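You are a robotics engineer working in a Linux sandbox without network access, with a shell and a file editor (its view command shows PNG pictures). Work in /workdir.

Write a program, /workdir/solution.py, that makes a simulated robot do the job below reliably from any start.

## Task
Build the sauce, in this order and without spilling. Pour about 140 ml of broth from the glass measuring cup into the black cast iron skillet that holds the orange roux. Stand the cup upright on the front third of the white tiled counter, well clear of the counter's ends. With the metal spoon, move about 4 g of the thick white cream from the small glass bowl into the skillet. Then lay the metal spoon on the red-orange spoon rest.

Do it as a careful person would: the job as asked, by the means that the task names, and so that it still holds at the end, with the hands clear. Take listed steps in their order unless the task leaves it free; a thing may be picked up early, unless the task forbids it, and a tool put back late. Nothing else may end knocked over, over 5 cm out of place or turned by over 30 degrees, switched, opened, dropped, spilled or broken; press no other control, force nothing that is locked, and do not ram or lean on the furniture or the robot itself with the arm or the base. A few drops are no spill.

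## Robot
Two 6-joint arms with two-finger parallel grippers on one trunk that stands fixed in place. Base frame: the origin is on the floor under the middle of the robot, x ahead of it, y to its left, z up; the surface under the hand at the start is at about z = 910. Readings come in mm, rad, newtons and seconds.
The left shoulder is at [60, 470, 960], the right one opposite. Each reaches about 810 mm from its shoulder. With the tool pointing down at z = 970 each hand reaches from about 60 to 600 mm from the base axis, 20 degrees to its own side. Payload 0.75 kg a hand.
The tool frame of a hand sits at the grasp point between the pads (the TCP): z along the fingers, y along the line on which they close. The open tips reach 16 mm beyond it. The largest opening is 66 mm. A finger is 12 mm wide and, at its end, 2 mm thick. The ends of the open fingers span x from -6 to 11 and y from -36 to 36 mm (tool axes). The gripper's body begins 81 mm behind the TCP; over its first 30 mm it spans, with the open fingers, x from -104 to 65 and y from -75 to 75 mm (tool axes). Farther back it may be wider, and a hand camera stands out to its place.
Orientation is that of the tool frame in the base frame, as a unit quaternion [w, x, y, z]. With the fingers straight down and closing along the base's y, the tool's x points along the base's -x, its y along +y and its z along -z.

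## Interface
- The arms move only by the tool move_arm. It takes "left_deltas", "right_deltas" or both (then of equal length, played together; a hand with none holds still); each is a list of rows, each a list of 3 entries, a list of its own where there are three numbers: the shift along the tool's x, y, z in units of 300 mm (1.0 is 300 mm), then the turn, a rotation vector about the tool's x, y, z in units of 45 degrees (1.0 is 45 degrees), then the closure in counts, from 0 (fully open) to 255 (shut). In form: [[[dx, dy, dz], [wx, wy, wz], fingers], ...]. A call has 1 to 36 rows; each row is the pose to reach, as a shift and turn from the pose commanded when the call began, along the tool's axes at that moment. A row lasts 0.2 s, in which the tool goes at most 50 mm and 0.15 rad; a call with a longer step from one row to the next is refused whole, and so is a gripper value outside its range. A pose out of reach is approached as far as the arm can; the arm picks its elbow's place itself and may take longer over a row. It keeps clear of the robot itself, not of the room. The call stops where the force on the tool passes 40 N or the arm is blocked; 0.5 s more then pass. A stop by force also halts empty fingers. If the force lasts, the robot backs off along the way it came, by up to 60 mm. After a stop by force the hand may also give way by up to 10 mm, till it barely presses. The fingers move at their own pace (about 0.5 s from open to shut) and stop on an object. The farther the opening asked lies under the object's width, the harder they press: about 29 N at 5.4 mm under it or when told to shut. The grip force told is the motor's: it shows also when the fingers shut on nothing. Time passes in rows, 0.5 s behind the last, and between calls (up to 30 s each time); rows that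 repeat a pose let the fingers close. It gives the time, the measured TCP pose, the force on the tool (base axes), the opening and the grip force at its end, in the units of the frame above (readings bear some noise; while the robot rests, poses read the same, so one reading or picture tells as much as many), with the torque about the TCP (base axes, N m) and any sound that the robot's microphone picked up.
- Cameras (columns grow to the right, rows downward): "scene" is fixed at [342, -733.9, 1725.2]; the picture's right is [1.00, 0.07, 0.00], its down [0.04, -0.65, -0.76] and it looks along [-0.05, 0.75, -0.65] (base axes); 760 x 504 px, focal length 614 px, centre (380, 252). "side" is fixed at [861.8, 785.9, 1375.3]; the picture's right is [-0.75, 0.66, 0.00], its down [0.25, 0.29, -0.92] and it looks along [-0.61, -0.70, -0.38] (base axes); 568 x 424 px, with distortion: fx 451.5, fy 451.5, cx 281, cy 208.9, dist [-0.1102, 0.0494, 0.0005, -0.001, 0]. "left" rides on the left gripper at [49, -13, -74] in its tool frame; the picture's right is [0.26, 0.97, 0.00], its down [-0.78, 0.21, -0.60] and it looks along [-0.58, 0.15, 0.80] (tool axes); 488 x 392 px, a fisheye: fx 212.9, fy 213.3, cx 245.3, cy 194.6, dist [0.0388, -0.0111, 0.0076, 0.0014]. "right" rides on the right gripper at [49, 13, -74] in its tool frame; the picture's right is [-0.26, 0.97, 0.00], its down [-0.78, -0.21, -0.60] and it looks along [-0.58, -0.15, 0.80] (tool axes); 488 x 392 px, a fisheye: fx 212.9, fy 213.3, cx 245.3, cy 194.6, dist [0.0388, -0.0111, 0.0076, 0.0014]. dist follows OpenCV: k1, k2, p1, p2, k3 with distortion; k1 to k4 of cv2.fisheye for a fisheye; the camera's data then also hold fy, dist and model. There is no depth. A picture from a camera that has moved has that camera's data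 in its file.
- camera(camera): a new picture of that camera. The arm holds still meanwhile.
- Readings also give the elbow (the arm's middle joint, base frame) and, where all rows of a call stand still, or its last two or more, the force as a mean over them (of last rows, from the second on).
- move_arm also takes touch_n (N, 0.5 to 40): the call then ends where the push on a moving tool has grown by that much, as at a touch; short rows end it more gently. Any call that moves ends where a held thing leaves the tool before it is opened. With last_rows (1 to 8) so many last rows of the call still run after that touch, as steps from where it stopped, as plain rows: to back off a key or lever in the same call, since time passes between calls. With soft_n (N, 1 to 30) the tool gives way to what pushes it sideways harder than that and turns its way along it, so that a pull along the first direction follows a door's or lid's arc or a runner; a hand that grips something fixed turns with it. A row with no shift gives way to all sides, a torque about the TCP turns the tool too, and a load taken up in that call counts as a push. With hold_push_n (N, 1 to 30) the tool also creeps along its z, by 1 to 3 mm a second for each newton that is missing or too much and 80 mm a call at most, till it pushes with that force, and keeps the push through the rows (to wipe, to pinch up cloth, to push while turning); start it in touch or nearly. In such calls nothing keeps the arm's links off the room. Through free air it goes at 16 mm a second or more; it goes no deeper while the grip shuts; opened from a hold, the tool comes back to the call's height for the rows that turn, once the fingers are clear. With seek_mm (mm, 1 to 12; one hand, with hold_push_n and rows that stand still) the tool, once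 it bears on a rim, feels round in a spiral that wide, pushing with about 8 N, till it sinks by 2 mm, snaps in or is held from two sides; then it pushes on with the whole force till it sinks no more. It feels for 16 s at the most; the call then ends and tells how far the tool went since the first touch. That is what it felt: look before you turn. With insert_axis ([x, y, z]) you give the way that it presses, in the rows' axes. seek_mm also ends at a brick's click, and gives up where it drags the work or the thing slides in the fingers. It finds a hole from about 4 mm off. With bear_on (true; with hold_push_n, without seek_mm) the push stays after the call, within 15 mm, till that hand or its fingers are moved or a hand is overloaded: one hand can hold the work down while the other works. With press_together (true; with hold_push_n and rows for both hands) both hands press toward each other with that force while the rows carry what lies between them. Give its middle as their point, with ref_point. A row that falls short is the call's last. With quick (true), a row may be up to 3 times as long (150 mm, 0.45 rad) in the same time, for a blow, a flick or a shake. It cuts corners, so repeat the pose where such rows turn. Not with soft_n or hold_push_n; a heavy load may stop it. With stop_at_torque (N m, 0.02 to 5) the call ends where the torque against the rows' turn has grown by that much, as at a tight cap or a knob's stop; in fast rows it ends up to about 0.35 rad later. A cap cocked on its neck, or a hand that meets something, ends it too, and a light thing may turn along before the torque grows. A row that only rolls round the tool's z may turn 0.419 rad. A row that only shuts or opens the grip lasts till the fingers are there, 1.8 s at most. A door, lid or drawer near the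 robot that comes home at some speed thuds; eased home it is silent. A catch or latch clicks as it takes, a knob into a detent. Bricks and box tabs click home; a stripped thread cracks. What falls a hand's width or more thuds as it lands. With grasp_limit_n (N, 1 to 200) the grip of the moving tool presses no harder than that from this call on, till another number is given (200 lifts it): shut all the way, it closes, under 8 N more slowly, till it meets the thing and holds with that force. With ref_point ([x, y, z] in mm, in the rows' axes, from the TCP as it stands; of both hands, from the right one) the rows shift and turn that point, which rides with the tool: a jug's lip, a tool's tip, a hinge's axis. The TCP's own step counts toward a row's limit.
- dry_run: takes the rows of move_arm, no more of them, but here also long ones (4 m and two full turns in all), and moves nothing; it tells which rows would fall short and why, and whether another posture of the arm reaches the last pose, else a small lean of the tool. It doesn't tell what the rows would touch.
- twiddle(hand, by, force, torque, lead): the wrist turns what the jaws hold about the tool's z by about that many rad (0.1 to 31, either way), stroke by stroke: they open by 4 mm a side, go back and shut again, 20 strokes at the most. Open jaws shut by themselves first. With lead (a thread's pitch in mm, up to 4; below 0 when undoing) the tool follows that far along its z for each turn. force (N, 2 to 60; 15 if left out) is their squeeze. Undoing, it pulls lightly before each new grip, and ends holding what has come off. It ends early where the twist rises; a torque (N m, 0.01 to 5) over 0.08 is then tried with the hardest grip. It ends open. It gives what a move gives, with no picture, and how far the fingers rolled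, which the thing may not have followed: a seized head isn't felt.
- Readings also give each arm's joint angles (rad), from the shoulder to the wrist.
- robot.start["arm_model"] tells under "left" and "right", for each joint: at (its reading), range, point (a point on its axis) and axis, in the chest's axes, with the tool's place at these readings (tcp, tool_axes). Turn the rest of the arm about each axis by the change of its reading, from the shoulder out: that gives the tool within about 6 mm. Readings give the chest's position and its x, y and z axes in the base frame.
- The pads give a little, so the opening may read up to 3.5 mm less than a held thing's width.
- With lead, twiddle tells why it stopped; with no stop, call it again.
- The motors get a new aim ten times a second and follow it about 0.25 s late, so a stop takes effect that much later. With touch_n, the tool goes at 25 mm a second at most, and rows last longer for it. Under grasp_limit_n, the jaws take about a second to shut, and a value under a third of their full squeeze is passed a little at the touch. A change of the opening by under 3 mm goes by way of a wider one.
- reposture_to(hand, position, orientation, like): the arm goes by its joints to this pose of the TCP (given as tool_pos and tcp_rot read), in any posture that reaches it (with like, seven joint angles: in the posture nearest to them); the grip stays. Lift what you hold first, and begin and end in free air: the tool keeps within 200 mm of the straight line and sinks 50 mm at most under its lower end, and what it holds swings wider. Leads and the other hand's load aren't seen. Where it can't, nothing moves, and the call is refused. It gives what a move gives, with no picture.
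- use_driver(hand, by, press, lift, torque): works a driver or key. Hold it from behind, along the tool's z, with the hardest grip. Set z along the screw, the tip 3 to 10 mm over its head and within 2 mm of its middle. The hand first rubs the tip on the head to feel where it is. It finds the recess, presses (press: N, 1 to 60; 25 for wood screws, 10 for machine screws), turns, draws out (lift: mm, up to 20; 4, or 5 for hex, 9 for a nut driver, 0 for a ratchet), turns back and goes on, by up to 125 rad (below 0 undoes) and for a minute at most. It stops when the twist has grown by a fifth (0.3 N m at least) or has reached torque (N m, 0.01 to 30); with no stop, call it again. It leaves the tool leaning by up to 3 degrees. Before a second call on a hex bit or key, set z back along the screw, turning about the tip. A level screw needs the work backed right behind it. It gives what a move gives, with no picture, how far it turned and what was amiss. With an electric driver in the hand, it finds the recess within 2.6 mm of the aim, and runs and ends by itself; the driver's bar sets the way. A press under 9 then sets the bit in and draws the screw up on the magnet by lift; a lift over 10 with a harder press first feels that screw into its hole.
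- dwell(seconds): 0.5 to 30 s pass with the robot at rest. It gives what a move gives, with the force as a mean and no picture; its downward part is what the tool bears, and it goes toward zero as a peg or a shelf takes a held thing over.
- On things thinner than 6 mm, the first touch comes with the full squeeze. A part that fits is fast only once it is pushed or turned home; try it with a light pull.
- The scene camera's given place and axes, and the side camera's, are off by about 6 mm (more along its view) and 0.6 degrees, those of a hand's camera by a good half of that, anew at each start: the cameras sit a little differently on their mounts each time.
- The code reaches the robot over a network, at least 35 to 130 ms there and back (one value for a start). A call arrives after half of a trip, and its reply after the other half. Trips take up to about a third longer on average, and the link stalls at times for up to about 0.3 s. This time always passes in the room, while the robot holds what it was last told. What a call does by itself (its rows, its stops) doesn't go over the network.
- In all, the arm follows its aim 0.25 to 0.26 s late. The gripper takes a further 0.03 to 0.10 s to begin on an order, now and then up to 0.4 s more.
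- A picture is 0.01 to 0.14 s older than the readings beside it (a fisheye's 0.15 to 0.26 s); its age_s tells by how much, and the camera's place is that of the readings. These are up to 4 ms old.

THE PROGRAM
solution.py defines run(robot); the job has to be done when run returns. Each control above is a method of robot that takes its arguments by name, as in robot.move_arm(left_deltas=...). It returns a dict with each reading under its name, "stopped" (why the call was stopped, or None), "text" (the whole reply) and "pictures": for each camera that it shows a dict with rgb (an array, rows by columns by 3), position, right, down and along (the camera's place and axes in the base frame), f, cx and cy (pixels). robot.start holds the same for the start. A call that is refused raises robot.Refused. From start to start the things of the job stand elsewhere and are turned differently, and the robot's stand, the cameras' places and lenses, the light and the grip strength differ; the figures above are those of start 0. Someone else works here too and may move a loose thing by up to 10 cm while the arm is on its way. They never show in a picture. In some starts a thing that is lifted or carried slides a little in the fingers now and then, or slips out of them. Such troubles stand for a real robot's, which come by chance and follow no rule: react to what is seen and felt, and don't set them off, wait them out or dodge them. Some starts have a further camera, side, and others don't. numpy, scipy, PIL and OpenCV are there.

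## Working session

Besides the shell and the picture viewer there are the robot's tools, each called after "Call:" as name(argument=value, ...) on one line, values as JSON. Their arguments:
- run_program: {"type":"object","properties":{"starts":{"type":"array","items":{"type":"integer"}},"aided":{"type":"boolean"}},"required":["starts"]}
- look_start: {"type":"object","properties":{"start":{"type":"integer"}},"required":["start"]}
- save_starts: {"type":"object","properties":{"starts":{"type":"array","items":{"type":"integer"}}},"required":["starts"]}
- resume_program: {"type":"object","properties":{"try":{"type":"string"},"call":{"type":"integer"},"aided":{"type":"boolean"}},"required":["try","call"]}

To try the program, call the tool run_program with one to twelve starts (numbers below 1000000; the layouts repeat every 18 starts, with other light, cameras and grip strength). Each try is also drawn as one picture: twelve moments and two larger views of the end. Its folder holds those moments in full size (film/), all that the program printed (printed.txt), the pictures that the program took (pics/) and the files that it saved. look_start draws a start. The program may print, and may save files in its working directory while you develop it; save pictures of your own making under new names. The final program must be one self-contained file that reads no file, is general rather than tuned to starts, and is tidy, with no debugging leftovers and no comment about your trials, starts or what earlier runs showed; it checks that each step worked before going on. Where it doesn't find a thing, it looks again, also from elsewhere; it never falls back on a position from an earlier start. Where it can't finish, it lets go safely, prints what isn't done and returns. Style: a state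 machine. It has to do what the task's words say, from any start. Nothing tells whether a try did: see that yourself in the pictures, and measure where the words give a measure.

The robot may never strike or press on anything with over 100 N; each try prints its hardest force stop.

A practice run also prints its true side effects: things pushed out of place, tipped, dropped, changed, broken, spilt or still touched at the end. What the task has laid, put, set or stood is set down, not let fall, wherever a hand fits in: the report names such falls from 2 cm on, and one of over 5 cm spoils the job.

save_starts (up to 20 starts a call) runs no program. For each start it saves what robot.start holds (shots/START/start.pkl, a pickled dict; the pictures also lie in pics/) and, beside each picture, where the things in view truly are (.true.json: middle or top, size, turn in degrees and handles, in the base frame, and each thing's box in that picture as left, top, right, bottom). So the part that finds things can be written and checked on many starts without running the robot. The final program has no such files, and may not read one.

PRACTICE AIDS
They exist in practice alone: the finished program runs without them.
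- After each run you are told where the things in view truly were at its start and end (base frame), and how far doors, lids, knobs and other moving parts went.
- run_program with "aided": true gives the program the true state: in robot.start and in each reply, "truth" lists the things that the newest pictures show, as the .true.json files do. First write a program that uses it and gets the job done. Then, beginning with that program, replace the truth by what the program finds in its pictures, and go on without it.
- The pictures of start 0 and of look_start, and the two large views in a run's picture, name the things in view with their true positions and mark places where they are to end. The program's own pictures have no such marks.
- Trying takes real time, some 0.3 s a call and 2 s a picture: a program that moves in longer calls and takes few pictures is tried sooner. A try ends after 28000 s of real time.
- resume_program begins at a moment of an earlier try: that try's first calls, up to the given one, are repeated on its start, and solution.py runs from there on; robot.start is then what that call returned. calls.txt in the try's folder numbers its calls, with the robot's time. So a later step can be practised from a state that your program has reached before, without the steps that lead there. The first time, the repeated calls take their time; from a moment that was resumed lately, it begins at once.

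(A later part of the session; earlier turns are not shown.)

Call:
run_program(starts=[1,4,5,9,12,16], aided=true)

```text
start 1: the program ran to its end; ended at 228 s after 170 calls; force stops 2, the hardest at 47 N; side effects: broth cup tipped; spilled 252 ml or g; something was spilt; picture: runs/024_start1/film.png
truly, at the start (base frame, mm): measuring cup middle [370.0, -210.0, 959.0], turned -135.0 degrees; cast iron skillet middle [315.0, -35.0, 935.0], turned -135.0 degrees; front counter top [350.0, -120.0, 910.0], turned -90.0 degrees; spoon middle [368.0, 381.0, 919.0], turned -3.0 degrees; prep bowl middle [380.0, 210.0, 932.0], turned -90.0 degrees; spoon rest middle [373.0, 498.0, 917.0], turned 90.0 degrees; roasted chilli middle [546.0, -441.0, 938.0], turned -52.0 degrees; roasted chilli middle [543.0, -546.0, 938.0], turned 50.0 degrees; roasted chilli middle [616.0, -461.0, 939.0], turned -110.0 degrees; roasted chilli middle [609.0, -575.0, 938.0], turned 125.0 degrees; wooden board middle [615.0, -565.0, 919.0], turned -89.0 degrees; sausage half slice middle [656.0, 362.0, 935.0], turned -178.0 degrees; top drawer middle [455.0, 430.0, 780.0], slid to 0.0 (shut 0.0, open 475.0); sausage slice middle [645.0, 427.0, 935.0], turned -23.0 degrees; shrimp piece middle [670.0, 295.0, 936.0], turned 179.0 degrees; roasted chilli middle [684.0, -439.0, 936.0], turned -78.0 degrees
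truly, at the end (base frame, mm): measuring cup middle [444.0, -316.0, 945.0], turned -39.0 degrees; cast iron skillet middle [315.0, -35.0, 935.0], turned -135.0 degrees; front counter top [350.0, -120.0, 910.0], turned -90.0 degrees; spoon middle [368.0, 381.0, 919.0], turned -3.0 degrees; prep bowl middle [380.0, 210.0, 932.0], turned -90.0 degrees; spoon rest middle [373.0, 498.0, 917.0], turned 90.0 degrees; roasted chilli middle [546.0, -441.0, 938.0], turned -52.0 degrees; cooker dial middle [668.0, -224.0, 977.0], turned to 0.0 degrees (shut 0.0, open 120.0); roasted chilli middle [616.0, -461.0, 939.0], turned -110.0 degrees; roasted chilli middle [543.0, -546.0, 938.0], turned 50.0 degrees; roasted chilli middle [684.0, -439.0, 936.0], turned -78.0 degrees; top drawer middle [455.0, 430.0, 780.0], slid to 0.0 (shut 0.0, open 475.0); roasted chilli middle [609.0, -575.0, 938.0], turned 125.0 degrees; sausage slice middle [645.0, 427.0, 935.0], turned -23.0 degrees; wooden board middle [615.0, -565.0, 919.0], turned -89.0 degrees; sausage half slice middle [661.0, 406.0, 934.0], turned 100.0 degrees
truly, parts that move: top drawer slides from 0 (shut) to 475 (open) mm: 0 at the start, 0 to 0 on the way, 0 at the end; cooker dial turns from 0 (shut) to 120 (open) degrees: 0 at the start, 0 to 0 on the way, 0 at the end
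check_cup: the cup's spout and handle are not seen
check_cup: the cup's spout and handle are not seen
check_cup: the cup's spout and handle are not seen
take_cup: it is out of the right arm's reach
pour: the right arm was stopped (stopped in row 3 (right hand): the force on the tool passed its limit at 47 N (the readings are from after the stop); the commanded pose is now the measured one)
while letting go: the right arm was stopped (stopped in row 5 (right hand): the force on the tool passed its limit at 40 N (the readings are from after the stop); the commanded pose is now the measured one)
find_cup: the measuring cup is not seen
find_cup: the measuring cup is not seen
find_cup: the measuring cup is not seen
find_cup: the measuring cup is not seen
Not done: the broth is not poured; the cup is not stood at the front of the counter; the cream is not in the skillet; the spoon is not on its rest.
wall 867 began 15:38:18

start 4: the program ran to its end; ended at 124 s after 98 calls; force stops 0; side effects: spilled 182 ml or g; something was spilt; picture: runs/024_start4/film.png
truly, at the start (base frame, mm): measuring cup middle [370.0, -210.0, 959.0], turned -135.0 degrees; cast iron skillet middle [315.0, -35.0, 935.0], turned -135.0 degrees; front counter top [350.0, -120.0, 910.0], turned -90.0 degrees; spoon middle [297.0, 334.0, 919.0], turned 4.0 degrees; prep bowl middle [380.0, 210.0, 932.0], turned -90.0 degrees; spoon rest middle [385.0, 520.0, 917.0], turned 137.0 degrees; roasted chilli middle [546.0, -441.0, 938.0], turned -52.0 degrees; roasted chilli middle [543.0, -546.0, 938.0], turned 50.0 degrees; roasted chilli middle [616.0, -461.0, 939.0], turned -110.0 degrees; roasted chilli middle [609.0, -575.0, 938.0], turned 125.0 degrees; wooden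 board middle [615.0, -565.0, 919.0], turned -89.0 degrees; sausage half slice middle [656.0, 362.0, 935.0], turned -178.0 degrees; shrimp piece middle [670.0, 295.0, 936.0], turned 179.0 degrees; sausage slice middle [645.0, 427.0, 935.0], turned -23.0 degrees; shrimp piece middle [674.0, 242.0, 935.0], turned -102.0 degrees; shrimp piece middle [678.0, 278.0, 935.0], turned 176.0 degrees
truly, at the end (base frame, mm): measuring cup middle [401.0, -252.0, 959.0], turned -165.0 degrees; cast iron skillet middle [315.0, -35.0, 935.0], turned -135.0 degrees; front counter top [350.0, -120.0, 910.0], turned -90.0 degrees; spoon middle [297.0, 334.0, 919.0], turned 4.0 degrees; prep bowl middle [380.0, 210.0, 932.0], turned -90.0 degrees; spoon rest middle [385.0, 520.0, 917.0], turned 137.0 degrees; roasted chilli middle [546.0, -441.0, 938.0], turned -52.0 degrees; roasted chilli middle [543.0, -546.0, 938.0], turned 50.0 degrees; roasted chilli middle [616.0, -461.0, 939.0], turned -110.0 degrees; top drawer middle [455.0, 430.0, 780.0], slid to 0.0 (shut 0.0, open 475.0); sausage slice middle [645.0, 427.0, 935.0], turned -23.0 degrees; roasted chilli middle [609.0, -575.0, 938.0], turned 125.0 degrees; wooden board middle [615.0, -565.0, 919.0], turned -89.0 degrees
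truly, parts that move: top drawer slides from 0 (shut) to 475 (open) mm: 0 at the start, 0 to 0 on the way, 0 at the end; cooker dial turns from 0 (shut) to 120 (open) degrees: 0 at the start, 0 to 0 on the way, 0 at the end
pour: the cup is not seen in the hand
find_cup: the skillet is not seen
find_cup: the skillet is not seen
find_cup: the skillet is not seen
find_cup: the skillet is not seen
Not done: the broth is not poured; the cup is not stood at the front of the counter; the cream is not in the skillet; the spoon is not on its rest.
wall 610 began 15:36:40

start 5: the program ran to its end; ended at 172 s after 120 calls; force stops 0; side effects: none; picture: runs/024_start5/film.png
truly, at the start (base frame, mm): measuring cup middle [370.0, -310.0, 959.0], turned -135.0 degrees; cast iron skillet middle [315.0, -135.0, 935.0], turned -135.0 degrees; front counter top [350.0, -220.0, 910.0], turned -90.0 degrees; spoon middle [346.0, 224.0, 919.0], turned 4.0 degrees; prep bowl middle [380.0, 110.0, 932.0], turned -90.0 degrees; spoon rest middle [308.0, 370.0, 917.0], turned 82.0 degrees
truly, at the end (base frame, mm): measuring cup middle [374.0, -308.0, 959.0], turned -136.0 degrees; cast iron skillet middle [315.0, -135.0, 935.0], turned -135.0 degrees; front counter top [350.0, -220.0, 910.0], turned -90.0 degrees; spoon middle [346.0, 224.0, 919.0], turned 4.0 degrees; prep bowl middle [380.0, 110.0, 932.0], turned -90.0 degrees; spoon rest middle [308.0, 370.0, 917.0], turned 82.0 degrees; roasted chilli middle [546.0, -541.0, 938.0], turned -52.0 degrees; cooker dial middle [668.0, -324.0, 977.0], turned to 0.0 degrees (shut 0.0, open 120.0); roasted chilli middle [616.0, -561.0, 939.0], turned -110.0 degrees; roasted chilli middle [543.0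, -646.0, 938.0], turned 50.0 degrees; burner grate middle [430.0, 765.0, 909.0], turned -90.0 degrees; top drawer middle [456.0, 330.0, 780.0], slid to 0.0 (shut 0.0, open 475.0)
truly, parts that move: top drawer slides from 0 (shut) to 475 (open) mm: 0 at the start, 0 to 0 on the way, 0 at the end; cooker dial turns from 0 (shut) to 120 (open) degrees: 0 at the start, 0 to 0 on the way, 0 at the end
take_cup: the cup is not seen in the hand
take_cup: the cup is not seen in the hand
take_cup: the cup's handle is not properly in the fingers
take_cup: the cup's handle is not properly in the fingers
Not done: the broth is not poured; the cup is not stood at the front of the counter; the cream is not in the skillet; the spoon is not on its rest.
wall 457 began 15:38:06

start 9: the program ran to its end; ended at 187 s after 132 calls; force stops 0; side effects: none; picture: runs/024_start9/film.png
truly, at the start (base frame, mm): measuring cup middle [370.0, -160.0, 959.0], turned -135.0 degrees; cast iron skillet middle [315.0, 15.0, 935.0], turned -135.0 degrees; front counter top [350.0, -70.0, 910.0], turned -90.0 degrees; spoon middle [319.0, 386.0, 919.0], turned -162.0 degrees; prep bowl middle [380.0, 260.0, 932.0], turned -90.0 degrees; spoon rest middle [370.0, 557.0, 917.0], turned 128.0 degrees; roasted chilli middle [543.0, -496.0, 938.0], turned 50.0 degrees; roasted chilli middle [546.0, -391.0, 938.0], turned -52.0 degrees; roasted chilli middle [609.0, -525.0, 938.0], turned 125.0 degrees; roasted chilli middle [616.0, -411.0, 939.0], turned -110.0 degrees; wooden board middle [615.0, -515.0, 919.0], turned -89.0 degrees; roasted chilli middle [678.0, -512.0, 937.0], turned 68.0 degrees; shrimp piece middle [670.0, 345.0, 936.0], turned 179.0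 degrees; shrimp piece middle [674.0, 292.0, 935.0], turned -102.0 degrees; sausage half slice middle [656.0, 412.0, 935.0], turned -178.0 degrees
truly, at the end (base frame, mm): measuring cup middle [373.0, -161.0, 959.0], turned -129.0 degrees; cast iron skillet middle [315.0, 15.0, 935.0], turned -135.0 degrees; front counter top [350.0, -70.0, 910.0], turned -90.0 degrees; spoon middle [319.0, 386.0, 919.0], turned -162.0 degrees; prep bowl middle [380.0, 260.0, 932.0], turned -90.0 degrees; spoon rest middle [370.0, 557.0, 917.0], turned 128.0 degrees; roasted chilli middle [546.0, -391.0, 938.0], turned -52.0 degrees; cooker dial middle [668.0, -174.0, 977.0], turned to 0.0 degrees (shut 0.0, open 120.0); roasted chilli middle [616.0, -411.0, 939.0], turned -110.0 degrees; roasted chilli middle [543.0, -496.0, 938.0], turned 50.0 degrees; top drawer middle [455.0, 480.0, 780.0], slid to 0.0 (shut 0.0, open 475.0); sausage slice middle [645.0, 477.0, 935.0], turned -23.0 degrees; roasted chilli middle [684.0, -389.0, 936.0], turned -78.0 degrees; sausage half slice middle [656.0, 412.0, 935.0], turned -178.0 degrees; sausage half slice middle [661.0, 456.0, 934.0], turned 100.0 degrees
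truly, parts that move: top drawer slides from 0 (shut) to 475 (open) mm: 0 at the start, 0 to 0 on the way, 0 at the end; cooker dial turns from 0 (shut) to 120 (open) degrees: 0 at the start, 0 to 0 on the way, 0 at the end
take_cup: the cup's handle is not properly in the fingers
find_cup: the skillet is not seen
take_cup: the cup's handle is not properly in the fingers
take_cup: the cup's handle is not properly in the fingers
find_cup: the skillet is not seen
take_cup: the cup's handle is not properly in the fingers
Not done: the broth is not poured; the cup is not stood at the front of the counter; the cream is not in the skillet; the spoon is not on its rest.
wall 530 began 15:36:49

start 12: the program ran to its end; ended at 228 s after 131 calls; force stops 0; side effects: none; picture: runs/024_start12/film.png
truly, at the start (base frame, mm): measuring cup middle [420.0, -160.0, 959.0], turned -135.0 degrees; cast iron skillet middle [365.0, 15.0, 935.0], turned -135.0 degrees; front counter top [400.0, -70.0, 910.0], turned -90.0 degrees; spoon middle [386.0, 420.0, 919.0], turned 165.0 degrees; prep bowl middle [430.0, 260.0, 932.0], turned -90.0 degrees; spoon rest middle [410.0, 535.0, 917.0], turned -90.0 degrees; roasted chilli middle [593.0, -496.0, 938.0], turned 50.0 degrees; roasted chilli middle [596.0, -391.0, 938.0], turned -52.0 degrees; roasted chilli middle [659.0, -525.0, 938.0], turned 125.0 degrees; roasted chilli middle [666.0, -411.0, 939.0], turned -110.0 degrees; wooden board middle [665.0, -515.0, 919.0], turned -89.0 degrees; top drawer middle [505.0, 480.0, 780.0], slid to 0.0 (shut 0.0, open 475.0)
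truly, at the end (base frame, mm): measuring cup middle [388.0, -156.0, 959.0], turned -120.0 degrees; cast iron skillet middle [365.0, 15.0, 935.0], turned -135.0 degrees; front counter top [400.0, -70.0, 910.0], turned -90.0 degrees; spoon middle [407.0, 535.0, 923.0], turned 0.0 degrees; prep bowl middle [430.0, 260.0, 932.0], turned -90.0 degrees; spoon rest middle [410.0, 535.0, 917.0], turned -90.0 degrees; roasted chilli middle [593.0, -496.0, 938.0], turned 50.0 degrees; roasted chilli middle [596.0, -391.0, 938.0], turned -52.0 degrees
truly, parts that move: top drawer slides from 0 (shut) to 475 (open) mm: 0 at the start, 0 to 0 on the way, 0 at the end; cooker dial turns from 0 (shut) to 120 (open) degrees: 0 at the start, 0 to 0 on the way, 0 at the end; stove oven dial turns from 0 (shut) to 260 (open) degrees: 0 at the start, 0 to 0 on the way, 0 at the end
134 ml of broth are poured, and the cup stands upright.
6.9 g of cream are in the skillet.
The sauce is built.
wall 1061 began 15:36:29

start 16: the program ran to its end; ended at 140 s after 102 calls; force stops 0; side effects: none; picture: runs/024_start16/film.png
truly, at the start (base frame, mm): measuring cup middle [420.0, -360.0, 959.0], turned -135.0 degrees; cast iron skillet middle [365.0, -185.0, 935.0], turned -135.0 degrees; front counter top [400.0, -270.0, 910.0], turned -90.0 degrees; spoon middle [364.0, 165.0, 919.0], turned -7.0 degrees; prep bowl middle [430.0, 60.0, 932.0], turned -90.0 degrees; spoon rest middle [410.0, 335.0, 917.0], turned -90.0 degrees
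truly, at the end (base frame, mm): measuring cup middle [426.0, -349.0, 959.0], turned -147.0 degrees; cast iron skillet middle [365.0, -185.0, 935.0], turned -135.0 degrees; front counter top [400.0, -270.0, 910.0], turned -90.0 degrees; spoon middle [364.0, 165.0, 919.0], turned -7.0 degrees; prep bowl middle [430.0, 60.0, 932.0], turned -90.0 degrees; spoon rest middle [410.0, 335.0, 917.0], turned -90.0 degrees; stove oven dial middle [312.0, 635.0, 833.0], turned to 0.0 degrees (shut 0.0, open 260.0); burner grate middle [480.0, 715.0, 909.0], turned -90.0 degrees; roasted chilli middle [596.0, -591.0, 938.0], turned -52.0 degrees
truly, parts that move: stove oven dial turns from 0 (shut) to 260 (open) degrees: 0 at the start, 0 to 0 on the way, 0 at the end; cooker dial turns from 0 (shut) to 120 (open) degrees: 0 at the start, 0 to 0 on the way, 0 at the end
pour: the cup is not seen in the hand
find_cup: the measuring cup is not seen
find_cup: the measuring cup is not seen
find_cup: the measuring cup is not seen
find_cup: the measuring cup is not seen
Not done: the broth is not poured; the cup is not stood at the front of the counter; the cream is not in the skillet; the spoon is not on its rest.
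wall 567 began 15:36:53
```

```bash
cd /workdir; for s in 4 16; do echo == $s; cut -c1-260 runs/024_start$s/debug.txt | sed -n 14,62p; done
```

```text
== 4
   #14 t=19.2 w7 r check_cup aim [ 348.2 -204.6 1082.7] err [-2.3  3.  -1.3] rot [-0.2  0.5 -0.1] F [13.2, 9.5, 7.4] w 66.0 q [ 0.68 -0.08  1.63  0.12  1.31  2.74] ([370.0, -210.0, 959.0], -135.0, 0, 910.0)
   [pic 6 call 15 right check_cup] ([370.0, -210.0, 959.0], -135.0, 0, 910.0)
   #16 t=22.2 w5 r take_cup aim [ 286.5 -279.  1033.5] err [ 1.2 -1.8  2.2] rot [ 0.1 -0.7 -0.1] F [8.2, 6.8, 5.6] w 66.0 q [ 0.65 -0.62  2.36  0.11  0.73  2.97] ([370.0, -210.0, 959.0], -135.0, 0, 910.0)
   #17 t=23.2 w2 r take_cup aim [ 286.5 -279.  1033.5] err [-0.8 -0.4 -1. ] rot [-0.2  0.1 -0.2] F [-4.3, -5.3, -4.8] w 66.0 q [ 0.65 -0.62  2.36  0.11  0.73  2.97] ([370.0, -210.0, 959.0], -135.0, 0, 910.0)
   [pic 7 call 18 right take_cup] ([370.0, -210.0, 959.0], -135.0, 0, 910.0)
   #19 t=24.9 w3 r take_cup aim [ 307.3 -259.6  994.7] err [-0.3 -1.   0.7] rot [ 0.3  0.1 -0. ] F [0.6, 0.3, 9.1] w 38.0 q [ 0.67 -0.47  2.4   0.13  0.54  2.95] ([370.0, -210.0, 959.0], -135.0, 0, 910.0)
   [pic 8 call 20 right take_cup] ([370.0, -210.0, 959.0], -135.0, 0, 910.0)
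   #21 t=27.3 w3 r take_cup aim [ 332.9 -238.9  958.3] err [-0.9  0.7 -1.7] rot [-0.1  0.1  0.3] F [-10.0, -6.6, -1.3] w 38.0 q [ 0.67 -0.28  2.38  0.17  0.37  2.9 ] ([370.0, -210.0, 959.0], -135.0, 0, 910.0)
   #22 t=29.3 w4 r take_cup aim [ 332.9 -238.9  958.3] err [ 0.2  1.7 -0.2] rot [-0.1 -0.1  0.1] F [-8.6, -6.4, -0.2] w 5.5 q [ 0.67 -0.28  2.38  0.17  0.37  2.9 ] ([370.0, -210.0, 959.0], -136.0, 0, 910.0)
   [pic 9 call 23 right take_cup] ([370.0, -210.0, 959.0], -136.0, 0, 910.0)
   #24 t=31.1 w7 r take_cup.carry_cup aim [ 333.  -237.4  982.8] err [-0.6 -0.5 -6.2] rot [-0.9  0.9 -0.1] F [1.6, -0.1, -14.9] w 5.2 q [ 0.67 -0.33  2.33  0.15  0.46  2.93] ([369.0, -211.0, 966.0], -136.0, 11, 906.0)
   [pic 10 call 25 right take_cup.watch_cup] ([369.0, -211.0, 966.0], -136.0, 11, 906.0)
   #26 t=33.2 w19 r take_cup.carry_cup aim [ 338.4 -232.  1036.9] err [-1.9 -0.1 -6.4] rot [-0.7  0.7  0.1] F [8.0, 9.3, -3.7] w 4.9 q [ 0.65 -0.44  2.34  0.29  0.36  2.79] ([355.0, -223.0, 985.0], -137.0, 57, 904.0)
   #27 t=35.5 w44 r pour aim [ 304.7 -146.6 1024.8] err [ 7.7 -2.  11.2] rot [ 1.3 -1.7 -0.9] F [-10.2, -13.0, -0.3] w 5.7 q [ 0.7  -0.22  2.19  0.96  0.6   1.86] ([353.0, -150.0, 1001.0], -159.0, 55, 907.0)
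   [pic 11 call 28 right pour.watch_cup] ([353.0, -150.0, 1001.0], -159.0, 55, 907.0)
>>> pour: the cup is not seen in the hand
   #29 t=38.1 w45 r let_go.put_cup_down.carry_cup aim [ 347.2 -239.6 1036.9] err [-2.6  3.3 -6.3] rot [-0.4  0.9  0.6] F [13.6, 7.1, -0.9] w 4.9 q [ 0.45 -0.38  2.29  0.85  0.58  2.02] ([375.0, -239.0, 990.0], -159.0, 57, 898.0)
   #30 t=39.7 w30 r let_go.put_cup_down.carry_cup aim [ 347.3 -239.6  986.9] err [ 2.7  0.3 12.8] rot [ 1.  -1.8 -0. ] F [1.2, -0.3, 12.9] w 5.3 q [ 0.45 -0.3   2.41  1.13  0.47  1.69] ([391.0, -242.0, 974.0], -163.0, 37, 887.0)
   [pic 12 call 31 right let_go.put_cup_down.watch_cup] ([391.0, -242.0, 974.0], -163.0, 37, 887.0)
   #32 t=41.4 w13 r let_go.put_cup_down.carry_cup aim [ 347.3 -239.6  968.9] err [-0.9 -0.5 -2.1] rot [-0.3  0.2  0.1] F [2.4, -1.9, 9.0] w 6.4 q [ 0.45 -0.26  2.44  1.28  0.44  1.53] ([393.0, -244.0, 964.0], -164.0, 10, 903.0)
   #33 t=43.2 w6 r let_go.put_cup_down.carry_cup aim [ 347.3 -239.6  951.9] err [1.5 1.8 5.5] rot [ 0.7 -0.3 -0.3] F [1.9, -1.8, 12.6] w 6.2 q [ 0.45 -0.22  2.47  1.43  0.43  1.36] ([394.0, -240.0, 960.0], -161.0, 4, 907.0)
   #34 t=44.6 w15 r let_go.put_cup_down aim [ 347.3 -239.6  951.9] err [-0.2  0.8 -0.8] rot [ 0.3  0.1 -0. ] F [2.9, 0.1, 7.4] w 37.4 q [ 0.45 -0.22  2.47  1.43  0.43  1.36] ([404.0, -247.0, 959.0], -166.0, 0, 910.0)
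   #35 t=46.5 w14 r let_go.put_cup_down aim [ 305.2 -305.7 1014. ] err [-2.1  1.5 -2.6] rot [0.1 0.6 0.1] F [2.0, 2.9, -9.4] w 37.3 q [ 0.2  -0.59  2.52  0.96  0.76  1.76] ([401.0, -252.0, 959.0], -165.0, 0, 910.0)
   #36 t=47.9 w4 r let_go.put_cup_down aim [ 305.2 -305.7 1064. ] err [ 0.6  0.2 -1.9] rot [-0.2  0.3  0.1] F [0.4, 2.0, -10.4] w 66.0 q [ 0.2  -0.64  2.37  0.82  0.88  1.97] ([401.0, -252.0, 959.0], -165.0, 0, 910.0)
   #37 t=49.3 w2 r let_go.rise aim [ 279.9 -345.3 1101.3] err [ 0.  -0.3  1.7] rot [ 0.2 -0.4 -0.1] F [1.0, 1.1, -9.3] w 66.0 q [-0.05 -0.76  2.31  0.83  1.19  1.93] ([401.0, -252.0, 959.0], -165.0, 0, 910.0)
   #38 t=50.5 w11 r let_go.rise aim [ 279.9 -345.3 1130. ] err [ 1.6  0.7 -2.9] rot [-0.   0.6  0.2] F [-7.5, 0.7, -10.4] w 66.0 q [-0.05 -0.75  2.21  0.8   1.25  2.  ] ([401.0, -252.0, 959.0], -165.0, 0, 910.0)
   #39 t=51.7 w2 l find_cup.survey.park aim [ 280.  470. 1160.] err [-1.5  0.4  1.1] rot [-0.2 -0.3  0.3] F [-1.7, 1.0, -8.2] w 66.0 q [-0.   -0.4   1.63 -0.    1.91 -0.  ] ([297.0, 334.0, 919.0], 4.0, 0, 910.0)
   #40 t=55.1 w6 r find_cup.survey aim [ 330. -490. 1160.] err [-1.6  0.5 -0.8] rot [ 0.6  0.6 -0.4] F [-11.8, 1.6, -14.0] w 66.0 q [-0.09 -0.29  1.54  0.02  1.82 -0.26] ([401.0, -252.0, 959.0], -165.0, 0, 910.0)
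   [pic 13 call 41 right find_cup.survey] ([401.0, -252.0, 959.0], -165.0, 0, 910.0)
   #42 t=57.2 w4 r find_cup.survey aim [ 310. -330. 1160.] err [-3.3  2.8  2.5] rot [-0.  -0.5  0.8] F [6.1, 9.8, 9.0] w 66.0 q [ 1.01 -0.44  1.86 -0.76  1.53  0.44] ([401.0, -252.0, 959.0], -165.0, 0, 910.0)
   [pic 14 call 43 right find_cup.survey] ([401.0, -252.0, 959.0], -165.0, 0, 910.0)
   #44 t=59.0 w4 r find_cup.survey aim [ 310. -210. 1160.] err [ 5.9 -0.8 -1.7] rot [-0.2 -0.1 -0.4] F [-10.9, -10.4, -14.5] w 66.0 q [ 0.82 -0.01  1.25 -0.03  1.8   0.64] ([401.0, -252.0, 959.0], -165.0, 0, 910.0)
   [pic 15 call 45 right find_cup.survey] ([401.0, -252.0, 959.0], -165.0, 0, 910.0)
   #46 t=61.1 w4 r find_cup.survey aim [ 310. -200. 1160.] err [ 1.7 -1.4  0.2] rot [-0.  -0.5 -0.7] F [12.9, 7.3, 9.4] w 66.0 q [ 0.47 -0.17  1.59  0.7   1.48  0.84] ([401.0, -252.0, 959.0], -165.0, 0, 910.0)
   [pic 16 call 47 right find_cup.survey] ([401.0, -252.0, 959.0], -165.0, 0, 910.0)
   #48 t=64.0 w6 r find_cup.survey aim [ 360. -360. 1160.] err [-2.2  0.5  1.3] rot [ 0.3 -0.5 -0.1] F [9.8, -0.5, 9.6] w 66.0 q [ 0.21 -0.6   2.    0.29  0.95  2.4 ] ([401.0, -252.0, 959.0], -165.0, 0, 910.0)
   [pic 17 call 49 right find_cup.survey] ([401.0, -252.0, 959.0], -165.0, 0, 910.0)
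   #50 t=66.3 w5 r find_cup.survey aim [ 320. -400. 1160.] err [ 0.5  1.2 -2.4] rot [0.6 1.1 0.2] F [-11.0, -2.6, -13.7] w 66.0 q [ 0.26 -0.25  1.5   0.    1.89  1.66] ([401.0, -252.0, 959.0], -165.0, 0, 910.0)
   [pic 18 call 51 right find_cup.survey] ([401.0, -252.0, 959.0], -165.0, 0, 910.0)
>>> find_cup: the skillet is not seen
   #52 t=68.4 w4 r let_go.rise aim [ 320. -400. 1220.] err [-1.2  0.1  0.6] rot [0.1 0.  0.4] F [-11.8, -4.3, -18.4] w 66.0 q [ 0.26 -0.16  1.19  0.    2.11  1.66] ([401.0, -252.0, 959.0], -165.0, 0, 910.0)
   #53 t=69.6 w2 r let_go.rise aim [ 320. -400. 1220.] err [0.6 0.3 1.7] rot [ 0.2 -0.2  0.1] F [-11.7, -3.4, -17.1] w 66.0 q [ 0.26 -0.16  1.19  0.    2.11  1.66] ([401.0, -252.0, 959.0], -165.0, 0, 910.0)
   #54 t=70.8 w2 l find_cup.survey.park aim [ 280.  470. 1160.] err [ 2.1 -1.6  0.9] rot [ 0.3 -0.3 -0.3] F [-5.1, 2.1, -2.0] w 66.0 q [-0.   -0.4   1.63 -0.    1.91 -0.  ] ([297.0, 334.0, 919.0], 4.0, 0, 910.0)
   #55 t=73.2 w5 r find_cup.survey aim [ 380. -395. 1130.] err [ 0.  -1.3  1.1] rot [-0.1 -0.  -0.4] F [3.4, 2.4, 9.1] w 66.0 q [ 0.23 -0.12  1.48 -0.    1.72  0.06] ([401.0, -252.0, 959.0], -165.0, 0, 910.0)
   [pic 19 call 56 right find_cup.survey] ([401.0, -252.0, 959.0], -165.0, 0, 910.0)
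   #57 t=75.2 w4 r find_cup.survey aim [ 360. -235. 1130.] err [-1.7  1.2 -0.9] rot [-0.3  0.3  0.5] F [0.6, -0.6, 3.7] w 66.0 q [ 1.04 -0.1   1.65 -0.77  1.46  0.55] ([401.0, -252.0, 959.0], -165.0, 0, 910.0)
   [pic 20 call 58 right find_cup.survey] ([401.0, -252.0, 959.0], -165.0, 0, 910.0)
   #59 t=77.1 w3 r find_cup.survey aim [ 360. -115. 1130.] err [ 2.1 -0.7 -0.7] rot [-0.5 -0.5 -0.4] F [-17.4, -19.4, -18.3] w 66.0 q [ 0.88  0.38  0.81 -0.04  1.86  0.7 ] ([401.0, -252.0, 959.0], -165.0, 0, 910.0)
   [pic 21 call 60 right find_cup.survey] ([401.0, -252.0, 959.0], -165.0, 0, 910.0)
== 16
   #14 t=20.6 w9 r check_cup aim [ 398.7 -350.6 1080.1] err [-0.5  3.3 -0.9] rot [ 0.5  0.6 -0. ] F [14.2, 4.6, 7.3] w 65.9 q [ 0.27 -0.19  1.75  0.13  1.3   2.71] ([420.0, -360.0, 959.0], -135.0, 0, 910.0)
   [pic 6 call 15 right check_cup] ([420.0, -360.0, 959.0], -135.0, 0, 910.0)
   #16 t=23.5 w5 r take_cup aim [ 341.3 -429.6 1030. ] err [-0.7 -0.1  0.9] rot [-0.1 -0.   0.7] F [12.7, -0.7, 3.3] w 65.9 q [-0.24 -0.51  2.3   0.66  1.06  1.87] ([420.0, -360.0, 959.0], -135.0, 0, 910.0)
   [pic 7 call 17 right take_cup] ([420.0, -360.0, 959.0], -135.0, 0, 910.0)
   #18 t=24.9 w2 r take_cup aim [ 359.8 -411.4  993.6] err [-0.2  1.8  0.8] rot [ 0.2 -0.3 -0.1] F [0.0, -2.7, 7.1] w 38.2 q [-0.14 -0.42  2.36  0.71  0.88  1.85] ([420.0, -360.0, 959.0], -135.0, 0, 910.0)
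   [pic 8 call 19 right take_cup] ([420.0, -360.0, 959.0], -135.0, 0, 910.0)
   #20 t=27.3 w3 r take_cup aim [ 384.9 -387.   953.7] err [ 0.2  0.9 -0.7] rot [0.3 0.1 0.4] F [-0.2, -1.6, 6.4] w 38.2 q [-0.02 -0.26  2.38  0.8   0.68  1.79] ([420.0, -360.0, 959.0], -135.0, 0, 910.0)
   #21 t=29.0 w11 r take_cup aim [ 384.9 -387.   953.7] err [ 0.1  0.9 -1.1] rot [0.3 0.3 0. ] F [0.3, -1.5, 3.3] w 5.4 q [-0.02 -0.26  2.38  0.8   0.68  1.79] ([419.0, -360.0, 959.0], -137.0, 0, 910.0)
   [pic 9 call 22 right take_cup] ([419.0, -360.0, 959.0], -137.0, 0, 910.0)
   #23 t=30.8 w3 r take_cup.carry_cup aim [ 384.5 -386.   977.4] err [ -4.2  -0.1 -11.1] rot [-0.3  2.1  0.6] F [2.1, 0.3, -18.4] w 5.4 q [-0.02 -0.31  2.34  0.74  0.74  1.88] ([414.0, -359.0, 970.0], -135.0, 3, 917.0)
   [pic 10 call 24 right take_cup.watch_cup] ([414.0, -359.0, 970.0], -135.0, 3, 917.0)
   #25 t=32.6 w4 r take_cup.carry_cup aim [ 388.1 -382.7 1029.5] err [-1.7 -2.4 -3.5] rot [-0.1  0.4 -0.2] F [1.8, 2.7, -16.4] w 5.4 q [-0.04 -0.39  2.26  0.76  0.83  1.94] ([420.0, -360.0, 1034.0], -137.0, 3, 982.0)
   #26 t=35.0 w7 r pour aim [ 319.7 -280.  1019. ] err [0.3 1.3 2.6] rot [ 0.  -0.3 -0. ] F [15.2, 3.8, -2.2] w 5.4 q [ 0.36 -0.48  2.36  0.71  0.73  2.06] ([345.0, -245.0, 1030.0], -122.0, 4, 977.0)
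   [pic 11 call 27 right pour.watch_cup] ([345.0, -245.0, 1030.0], -122.0, 4, 977.0)
pan 0.81 [-0.59 -1.89 -0.54]
   #28 t=37.8 w10 r pour.tip_cup aim [ 313.3 -290.6 1046.2] err [ 0.9 -1.   0.8] rot [ 0.2 -0.5 -0.1] F [-10.6, -6.4, -15.6] w 5.4 q [ 0.46 -0.41  2.1   0.28  1.08  2.5 ] ([339.0, -258.0, 1041.0], -122.0, 15, 977.0)
   [pic 12 call 29 right pour.watch_cup] ([339.0, -258.0, 1041.0], -122.0, 15, 977.0)
   #30 t=44.8 w109 r pour.tip_cup aim [ 314.5 -288.6 1069.4] err [1.1 1.7 1.5] rot [ 0.3 -0.7 -0.4] F [-9.4, -7.6, -15.0] w 5.4 q [ 0.6  -0.21  1.77  0.04  1.49  2.72] ([339.0, -259.0, 1050.0], -123.0, 35, 972.0)
   [pic 13 call 31 right pour.watch_cup] ([339.0, -259.0, 1050.0], -123.0, 35, 972.0)
>>> pour: the cup is not seen in the hand
   #32 t=49.1 w51 r let_go.put_cup_down.tip_cup aim [ 319.7 -280.1 1019.5] err [-2.5  1.5 -0.4] rot [-0.5  0.2  1.4] F [12.1, 5.5, -0.4] w 5.4 q [ 0.35 -0.48  2.37  0.74  0.73  2.04] ([342.0, -245.0, 1027.0], -120.0, 3, 975.0)
   #33 t=51.2 w5 r let_go.put_cup_down.carry_cup aim [ 381.9 -375.3 1030. ] err [-0.8  1.  -4.1] rot [ 0.7  0.4 -0.1] F [-13.6, -0.1, -10.5] w 5.4 q [ 0.08 -0.47  2.33  0.61  0.65  2.27] ([420.0, -355.0, 1034.0], -147.0, 4, 981.0)
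   #34 t=52.8 w6 r let_go.put_cup_down.carry_cup aim [ 382.  -375.3  980. ] err [1.9 0.6 2. ] rot [ 0.2 -0.3 -0.3] F [0.9, -1.4, 3.8] w 5.0 q [ 0.08 -0.4   2.45  0.81  0.5   2.03] ([423.0, -355.0, 991.0], -147.0, 4, 937.0)
   [pic 14 call 35 right let_go.put_cup_down.watch_cup] ([423.0, -355.0, 991.0], -147.0, 4, 937.0)
   #36 t=54.6 w4 r let_go.put_cup_down.carry_cup aim [ 382.  -375.3  962. ] err [-0.   1.1  2.1] rot [-0.1 -0.3  0.1] F [2.1, -0.4, 2.4] w 5.0 q [ 0.08 -0.36  2.49  0.92  0.45  1.9 ] ([421.0, -354.0, 973.0], -146.0, 4, 919.0)
   #37 t=56.3 w5 r let_go.put_cup_down.carry_cup aim [ 382.  -375.3  945. ] err [1.2 1.5 5.7] rot [ 0.4 -0.7  0.3] F [0.9, -1.5, 7.2] w 5.0 q [ 0.08 -0.32  2.52  1.06  0.41  1.75] ([422.0, -353.0, 960.0], -146.0, 5, 906.0)
   #38 t=58.9 w11 r let_go.put_cup_down aim [ 382.  -375.3  945. ] err [1.3 1.4 6. ] rot [ 0.7 -0.7  0.2] F [-3.0, 2.8, 0.5] w 37.1 q [ 0.08 -0.32  2.52  1.06  0.41  1.75] ([426.0, -349.0, 959.0], -147.0, 0, 910.0)
   #39 t=61.3 w5 r let_go.put_cup_down aim [ 322.7 -414.8 1015.2] err [ 0.2 -2.4  5.7] rot [ 0.3 -0.8 -0.4] F [1.3, -2.0, -6.8] w 37.1 q [-0.16 -0.69  2.51  0.72  0.82  2.03] ([426.0, -349.0, 959.0], -147.0, 0, 910.0)
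   #40 t=62.6 w2 r let_go.put_cup_down aim [ 322.7 -414.8 1065.2] err [-0.6 -0.7 -0.4] rot [-0.1 -0.2 -0.1] F [2.8, 1.2, -9.1] w 65.9 q [-0.16 -0.72  2.36  0.63  0.97  2.18] ([426.0, -349.0, 959.0], -147.0, 0, 910.0)
   #41 t=64.0 w5 r let_go.rise aim [ 287.1 -438.5 1107.3] err [ 0.6 -1.7 -2. ] rot [ 0.1  0.1 -0.3] F [3.0, 2.5, -9.2] w 65.9 q [-0.41 -0.82  2.26  0.68  1.27  2.09] ([426.0, -349.0, 959.0], -147.0, 0, 910.0)
   #42 t=65.1 w2 r let_go.rise aim [ 287.1 -438.5 1130. ] err [ 0.3 -1.4 -1.7] rot [-0.   0.5 -0.7] F [-5.6, 3.0, -10.8] w 65.9 q [-0.41 -0.81  2.18  0.66  1.33  2.14] ([426.0, -349.0, 959.0], -147.0, 0, 910.0)
   #43 t=66.3 w2 l find_cup.survey.park aim [ 280.  470. 1160.] err [-2.1 -0.5  0.7] rot [-0.2 -0.3  0. ] F [-2.4, 0.6, -8.3] w 65.9 q [-0.   -0.4   1.63  0.    1.91 -0.  ] ([364.0, 165.0, 919.0], -7.0, 0, 910.0)
   #44 t=69.8 w6 r find_cup.survey aim [ 330. -490. 1160.] err [3.7 0.  0.3] rot [-0.5 -0.7 -0.5] F [-10.4, 0.1, -13.3] w 65.9 q [-0.09 -0.29  1.54  0.02  1.82 -0.26] ([426.0, -349.0, 959.0], -147.0, 0, 910.0)
   [pic 15 call 45 right find_cup.survey] ([426.0, -349.0, 959.0], -147.0, 0, 910.0)
   #46 t=71.8 w3 r find_cup.survey aim [ 310. -330. 1160.] err [-2.2  2.   5.2] rot [ 0.8 -1.   0.2] F [5.7, 9.0, 9.0] w 65.9 q [ 1.01 -0.44  1.86 -0.76  1.53  0.44] ([426.0, -349.0, 959.0], -147.0, 0, 910.0)
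   [pic 16 call 47 right find_cup.survey] ([426.0, -349.0, 959.0], -147.0, 0, 910.0)
   #48 t=73.7 w3 r find_cup.survey aim [ 310. -210. 1160.] err [ 1.   0.3 -0.5] rot [-0.2 -0.3  0.5] F [-10.2, -10.0, -13.6] w 65.9 q [ 0.82 -0.01  1.24 -0.03  1.8   0.64] ([426.0, -349.0, 959.0], -147.0, 0, 910.0)
   [pic 17 call 49 right find_cup.survey] ([426.0, -349.0, 959.0], -147.0, 0, 910.0)
   #50 t=75.7 w3 r find_cup.survey aim [ 310. -200. 1160.] err [ 0.6 -0.1 -2.2] rot [-0.2  1.   0. ] F [13.9, 6.6, 8.2] w 65.9 q [ 0.47 -0.16  1.59  0.7   1.49  0.84] ([426.0, -349.0, 959.0], -147.0, 0, 910.0)
   [pic 18 call 51 right find_cup.survey] ([426.0, -349.0, 959.0], -147.0, 0, 910.0)
   #52 t=78.5 w4 r find_cup.survey aim [ 360. -360. 1160.] err [0.2 0.2 1.8] rot [ 0.4 -0.2  0.6] F [8.5, 3.1, 7.6] w 65.9 q [ 0.21 -0.6   1.99  0.29  0.95  2.4 ] ([426.0, -349.0, 959.0], -147.0, 0, 910.0)
   [pic 19 call 53 right find_cup.survey] ([426.0, -349.0, 959.0], -147.0, 0, 910.0)
   #54 t=80.7 w4 r find_cup.survey aim [ 320. -400. 1160.] err [ 1.7 -3.  -0.4] rot [-0.7 -1.1 -1.4] F [-10.9, -4.4, -12.2] w 65.9 q [ 0.26 -0.25  1.5   0.    1.89  1.66] ([426.0, -349.0, 959.0], -147.0, 0, 910.0)
   [pic 20 call 55 right find_cup.survey] ([426.0, -349.0, 959.0], -147.0, 0, 910.0)
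>>> find_cup: the measuring cup is not seen
   #56 t=83.3 w4 r let_go.rise aim [ 320. -400. 1220.] err [-0.9  0.7  0.1] rot [0.2 0.2 0.5] F [-12.1, -1.3, -17.0] w 65.9 q [ 0.26 -0.16  1.19  0.    2.11  1.66] ([426.0, -349.0, 959.0], -147.0, 0, 910.0)
   #57 t=84.5 w2 r let_go.rise aim [ 320. -400. 1220.] err [-0.  -1.   0.7] rot [-0.2 -0.1 -0.4] F [-11.0, -3.5, -15.1] w 65.9 q [ 0.26 -0.16  1.19  0.    2.11  1.66] ([426.0, -349.0, 959.0], -147.0, 0, 910.0)
   #58 t=85.6 w2 l find_cup.survey.park aim [ 280.  470. 1160.] err [ 0.6 -1.1  0.2] rot [-0.   0.2  0.2] F [-4.8, 1.5, -2.7] w 65.9 q [-0.   -0.4   1.63  0.    1.91 -0.  ] ([364.0, 165.0, 919.0], -7.0, 0, 910.0)
   #59 t=88.0 w3 r find_cup.survey aim [ 380. -395. 1130.] err [-0.7  1.6 -0.2] rot [-0.3  0.3  0.2] F [2.8, 2.1, 8.0] w 65.9 q [ 0.23 -0.12  1.48 -0.    1.72  0.06] ([426.0, -349.0, 959.0], -147.0, 0, 910.0)
```

```bash
cd /workdir; python dev/v.py 24:4,24:16,24:12 'r:(check_cup|take_cup|pour|let_go|stand)' 6 0.62
```

```text
(no output)
```

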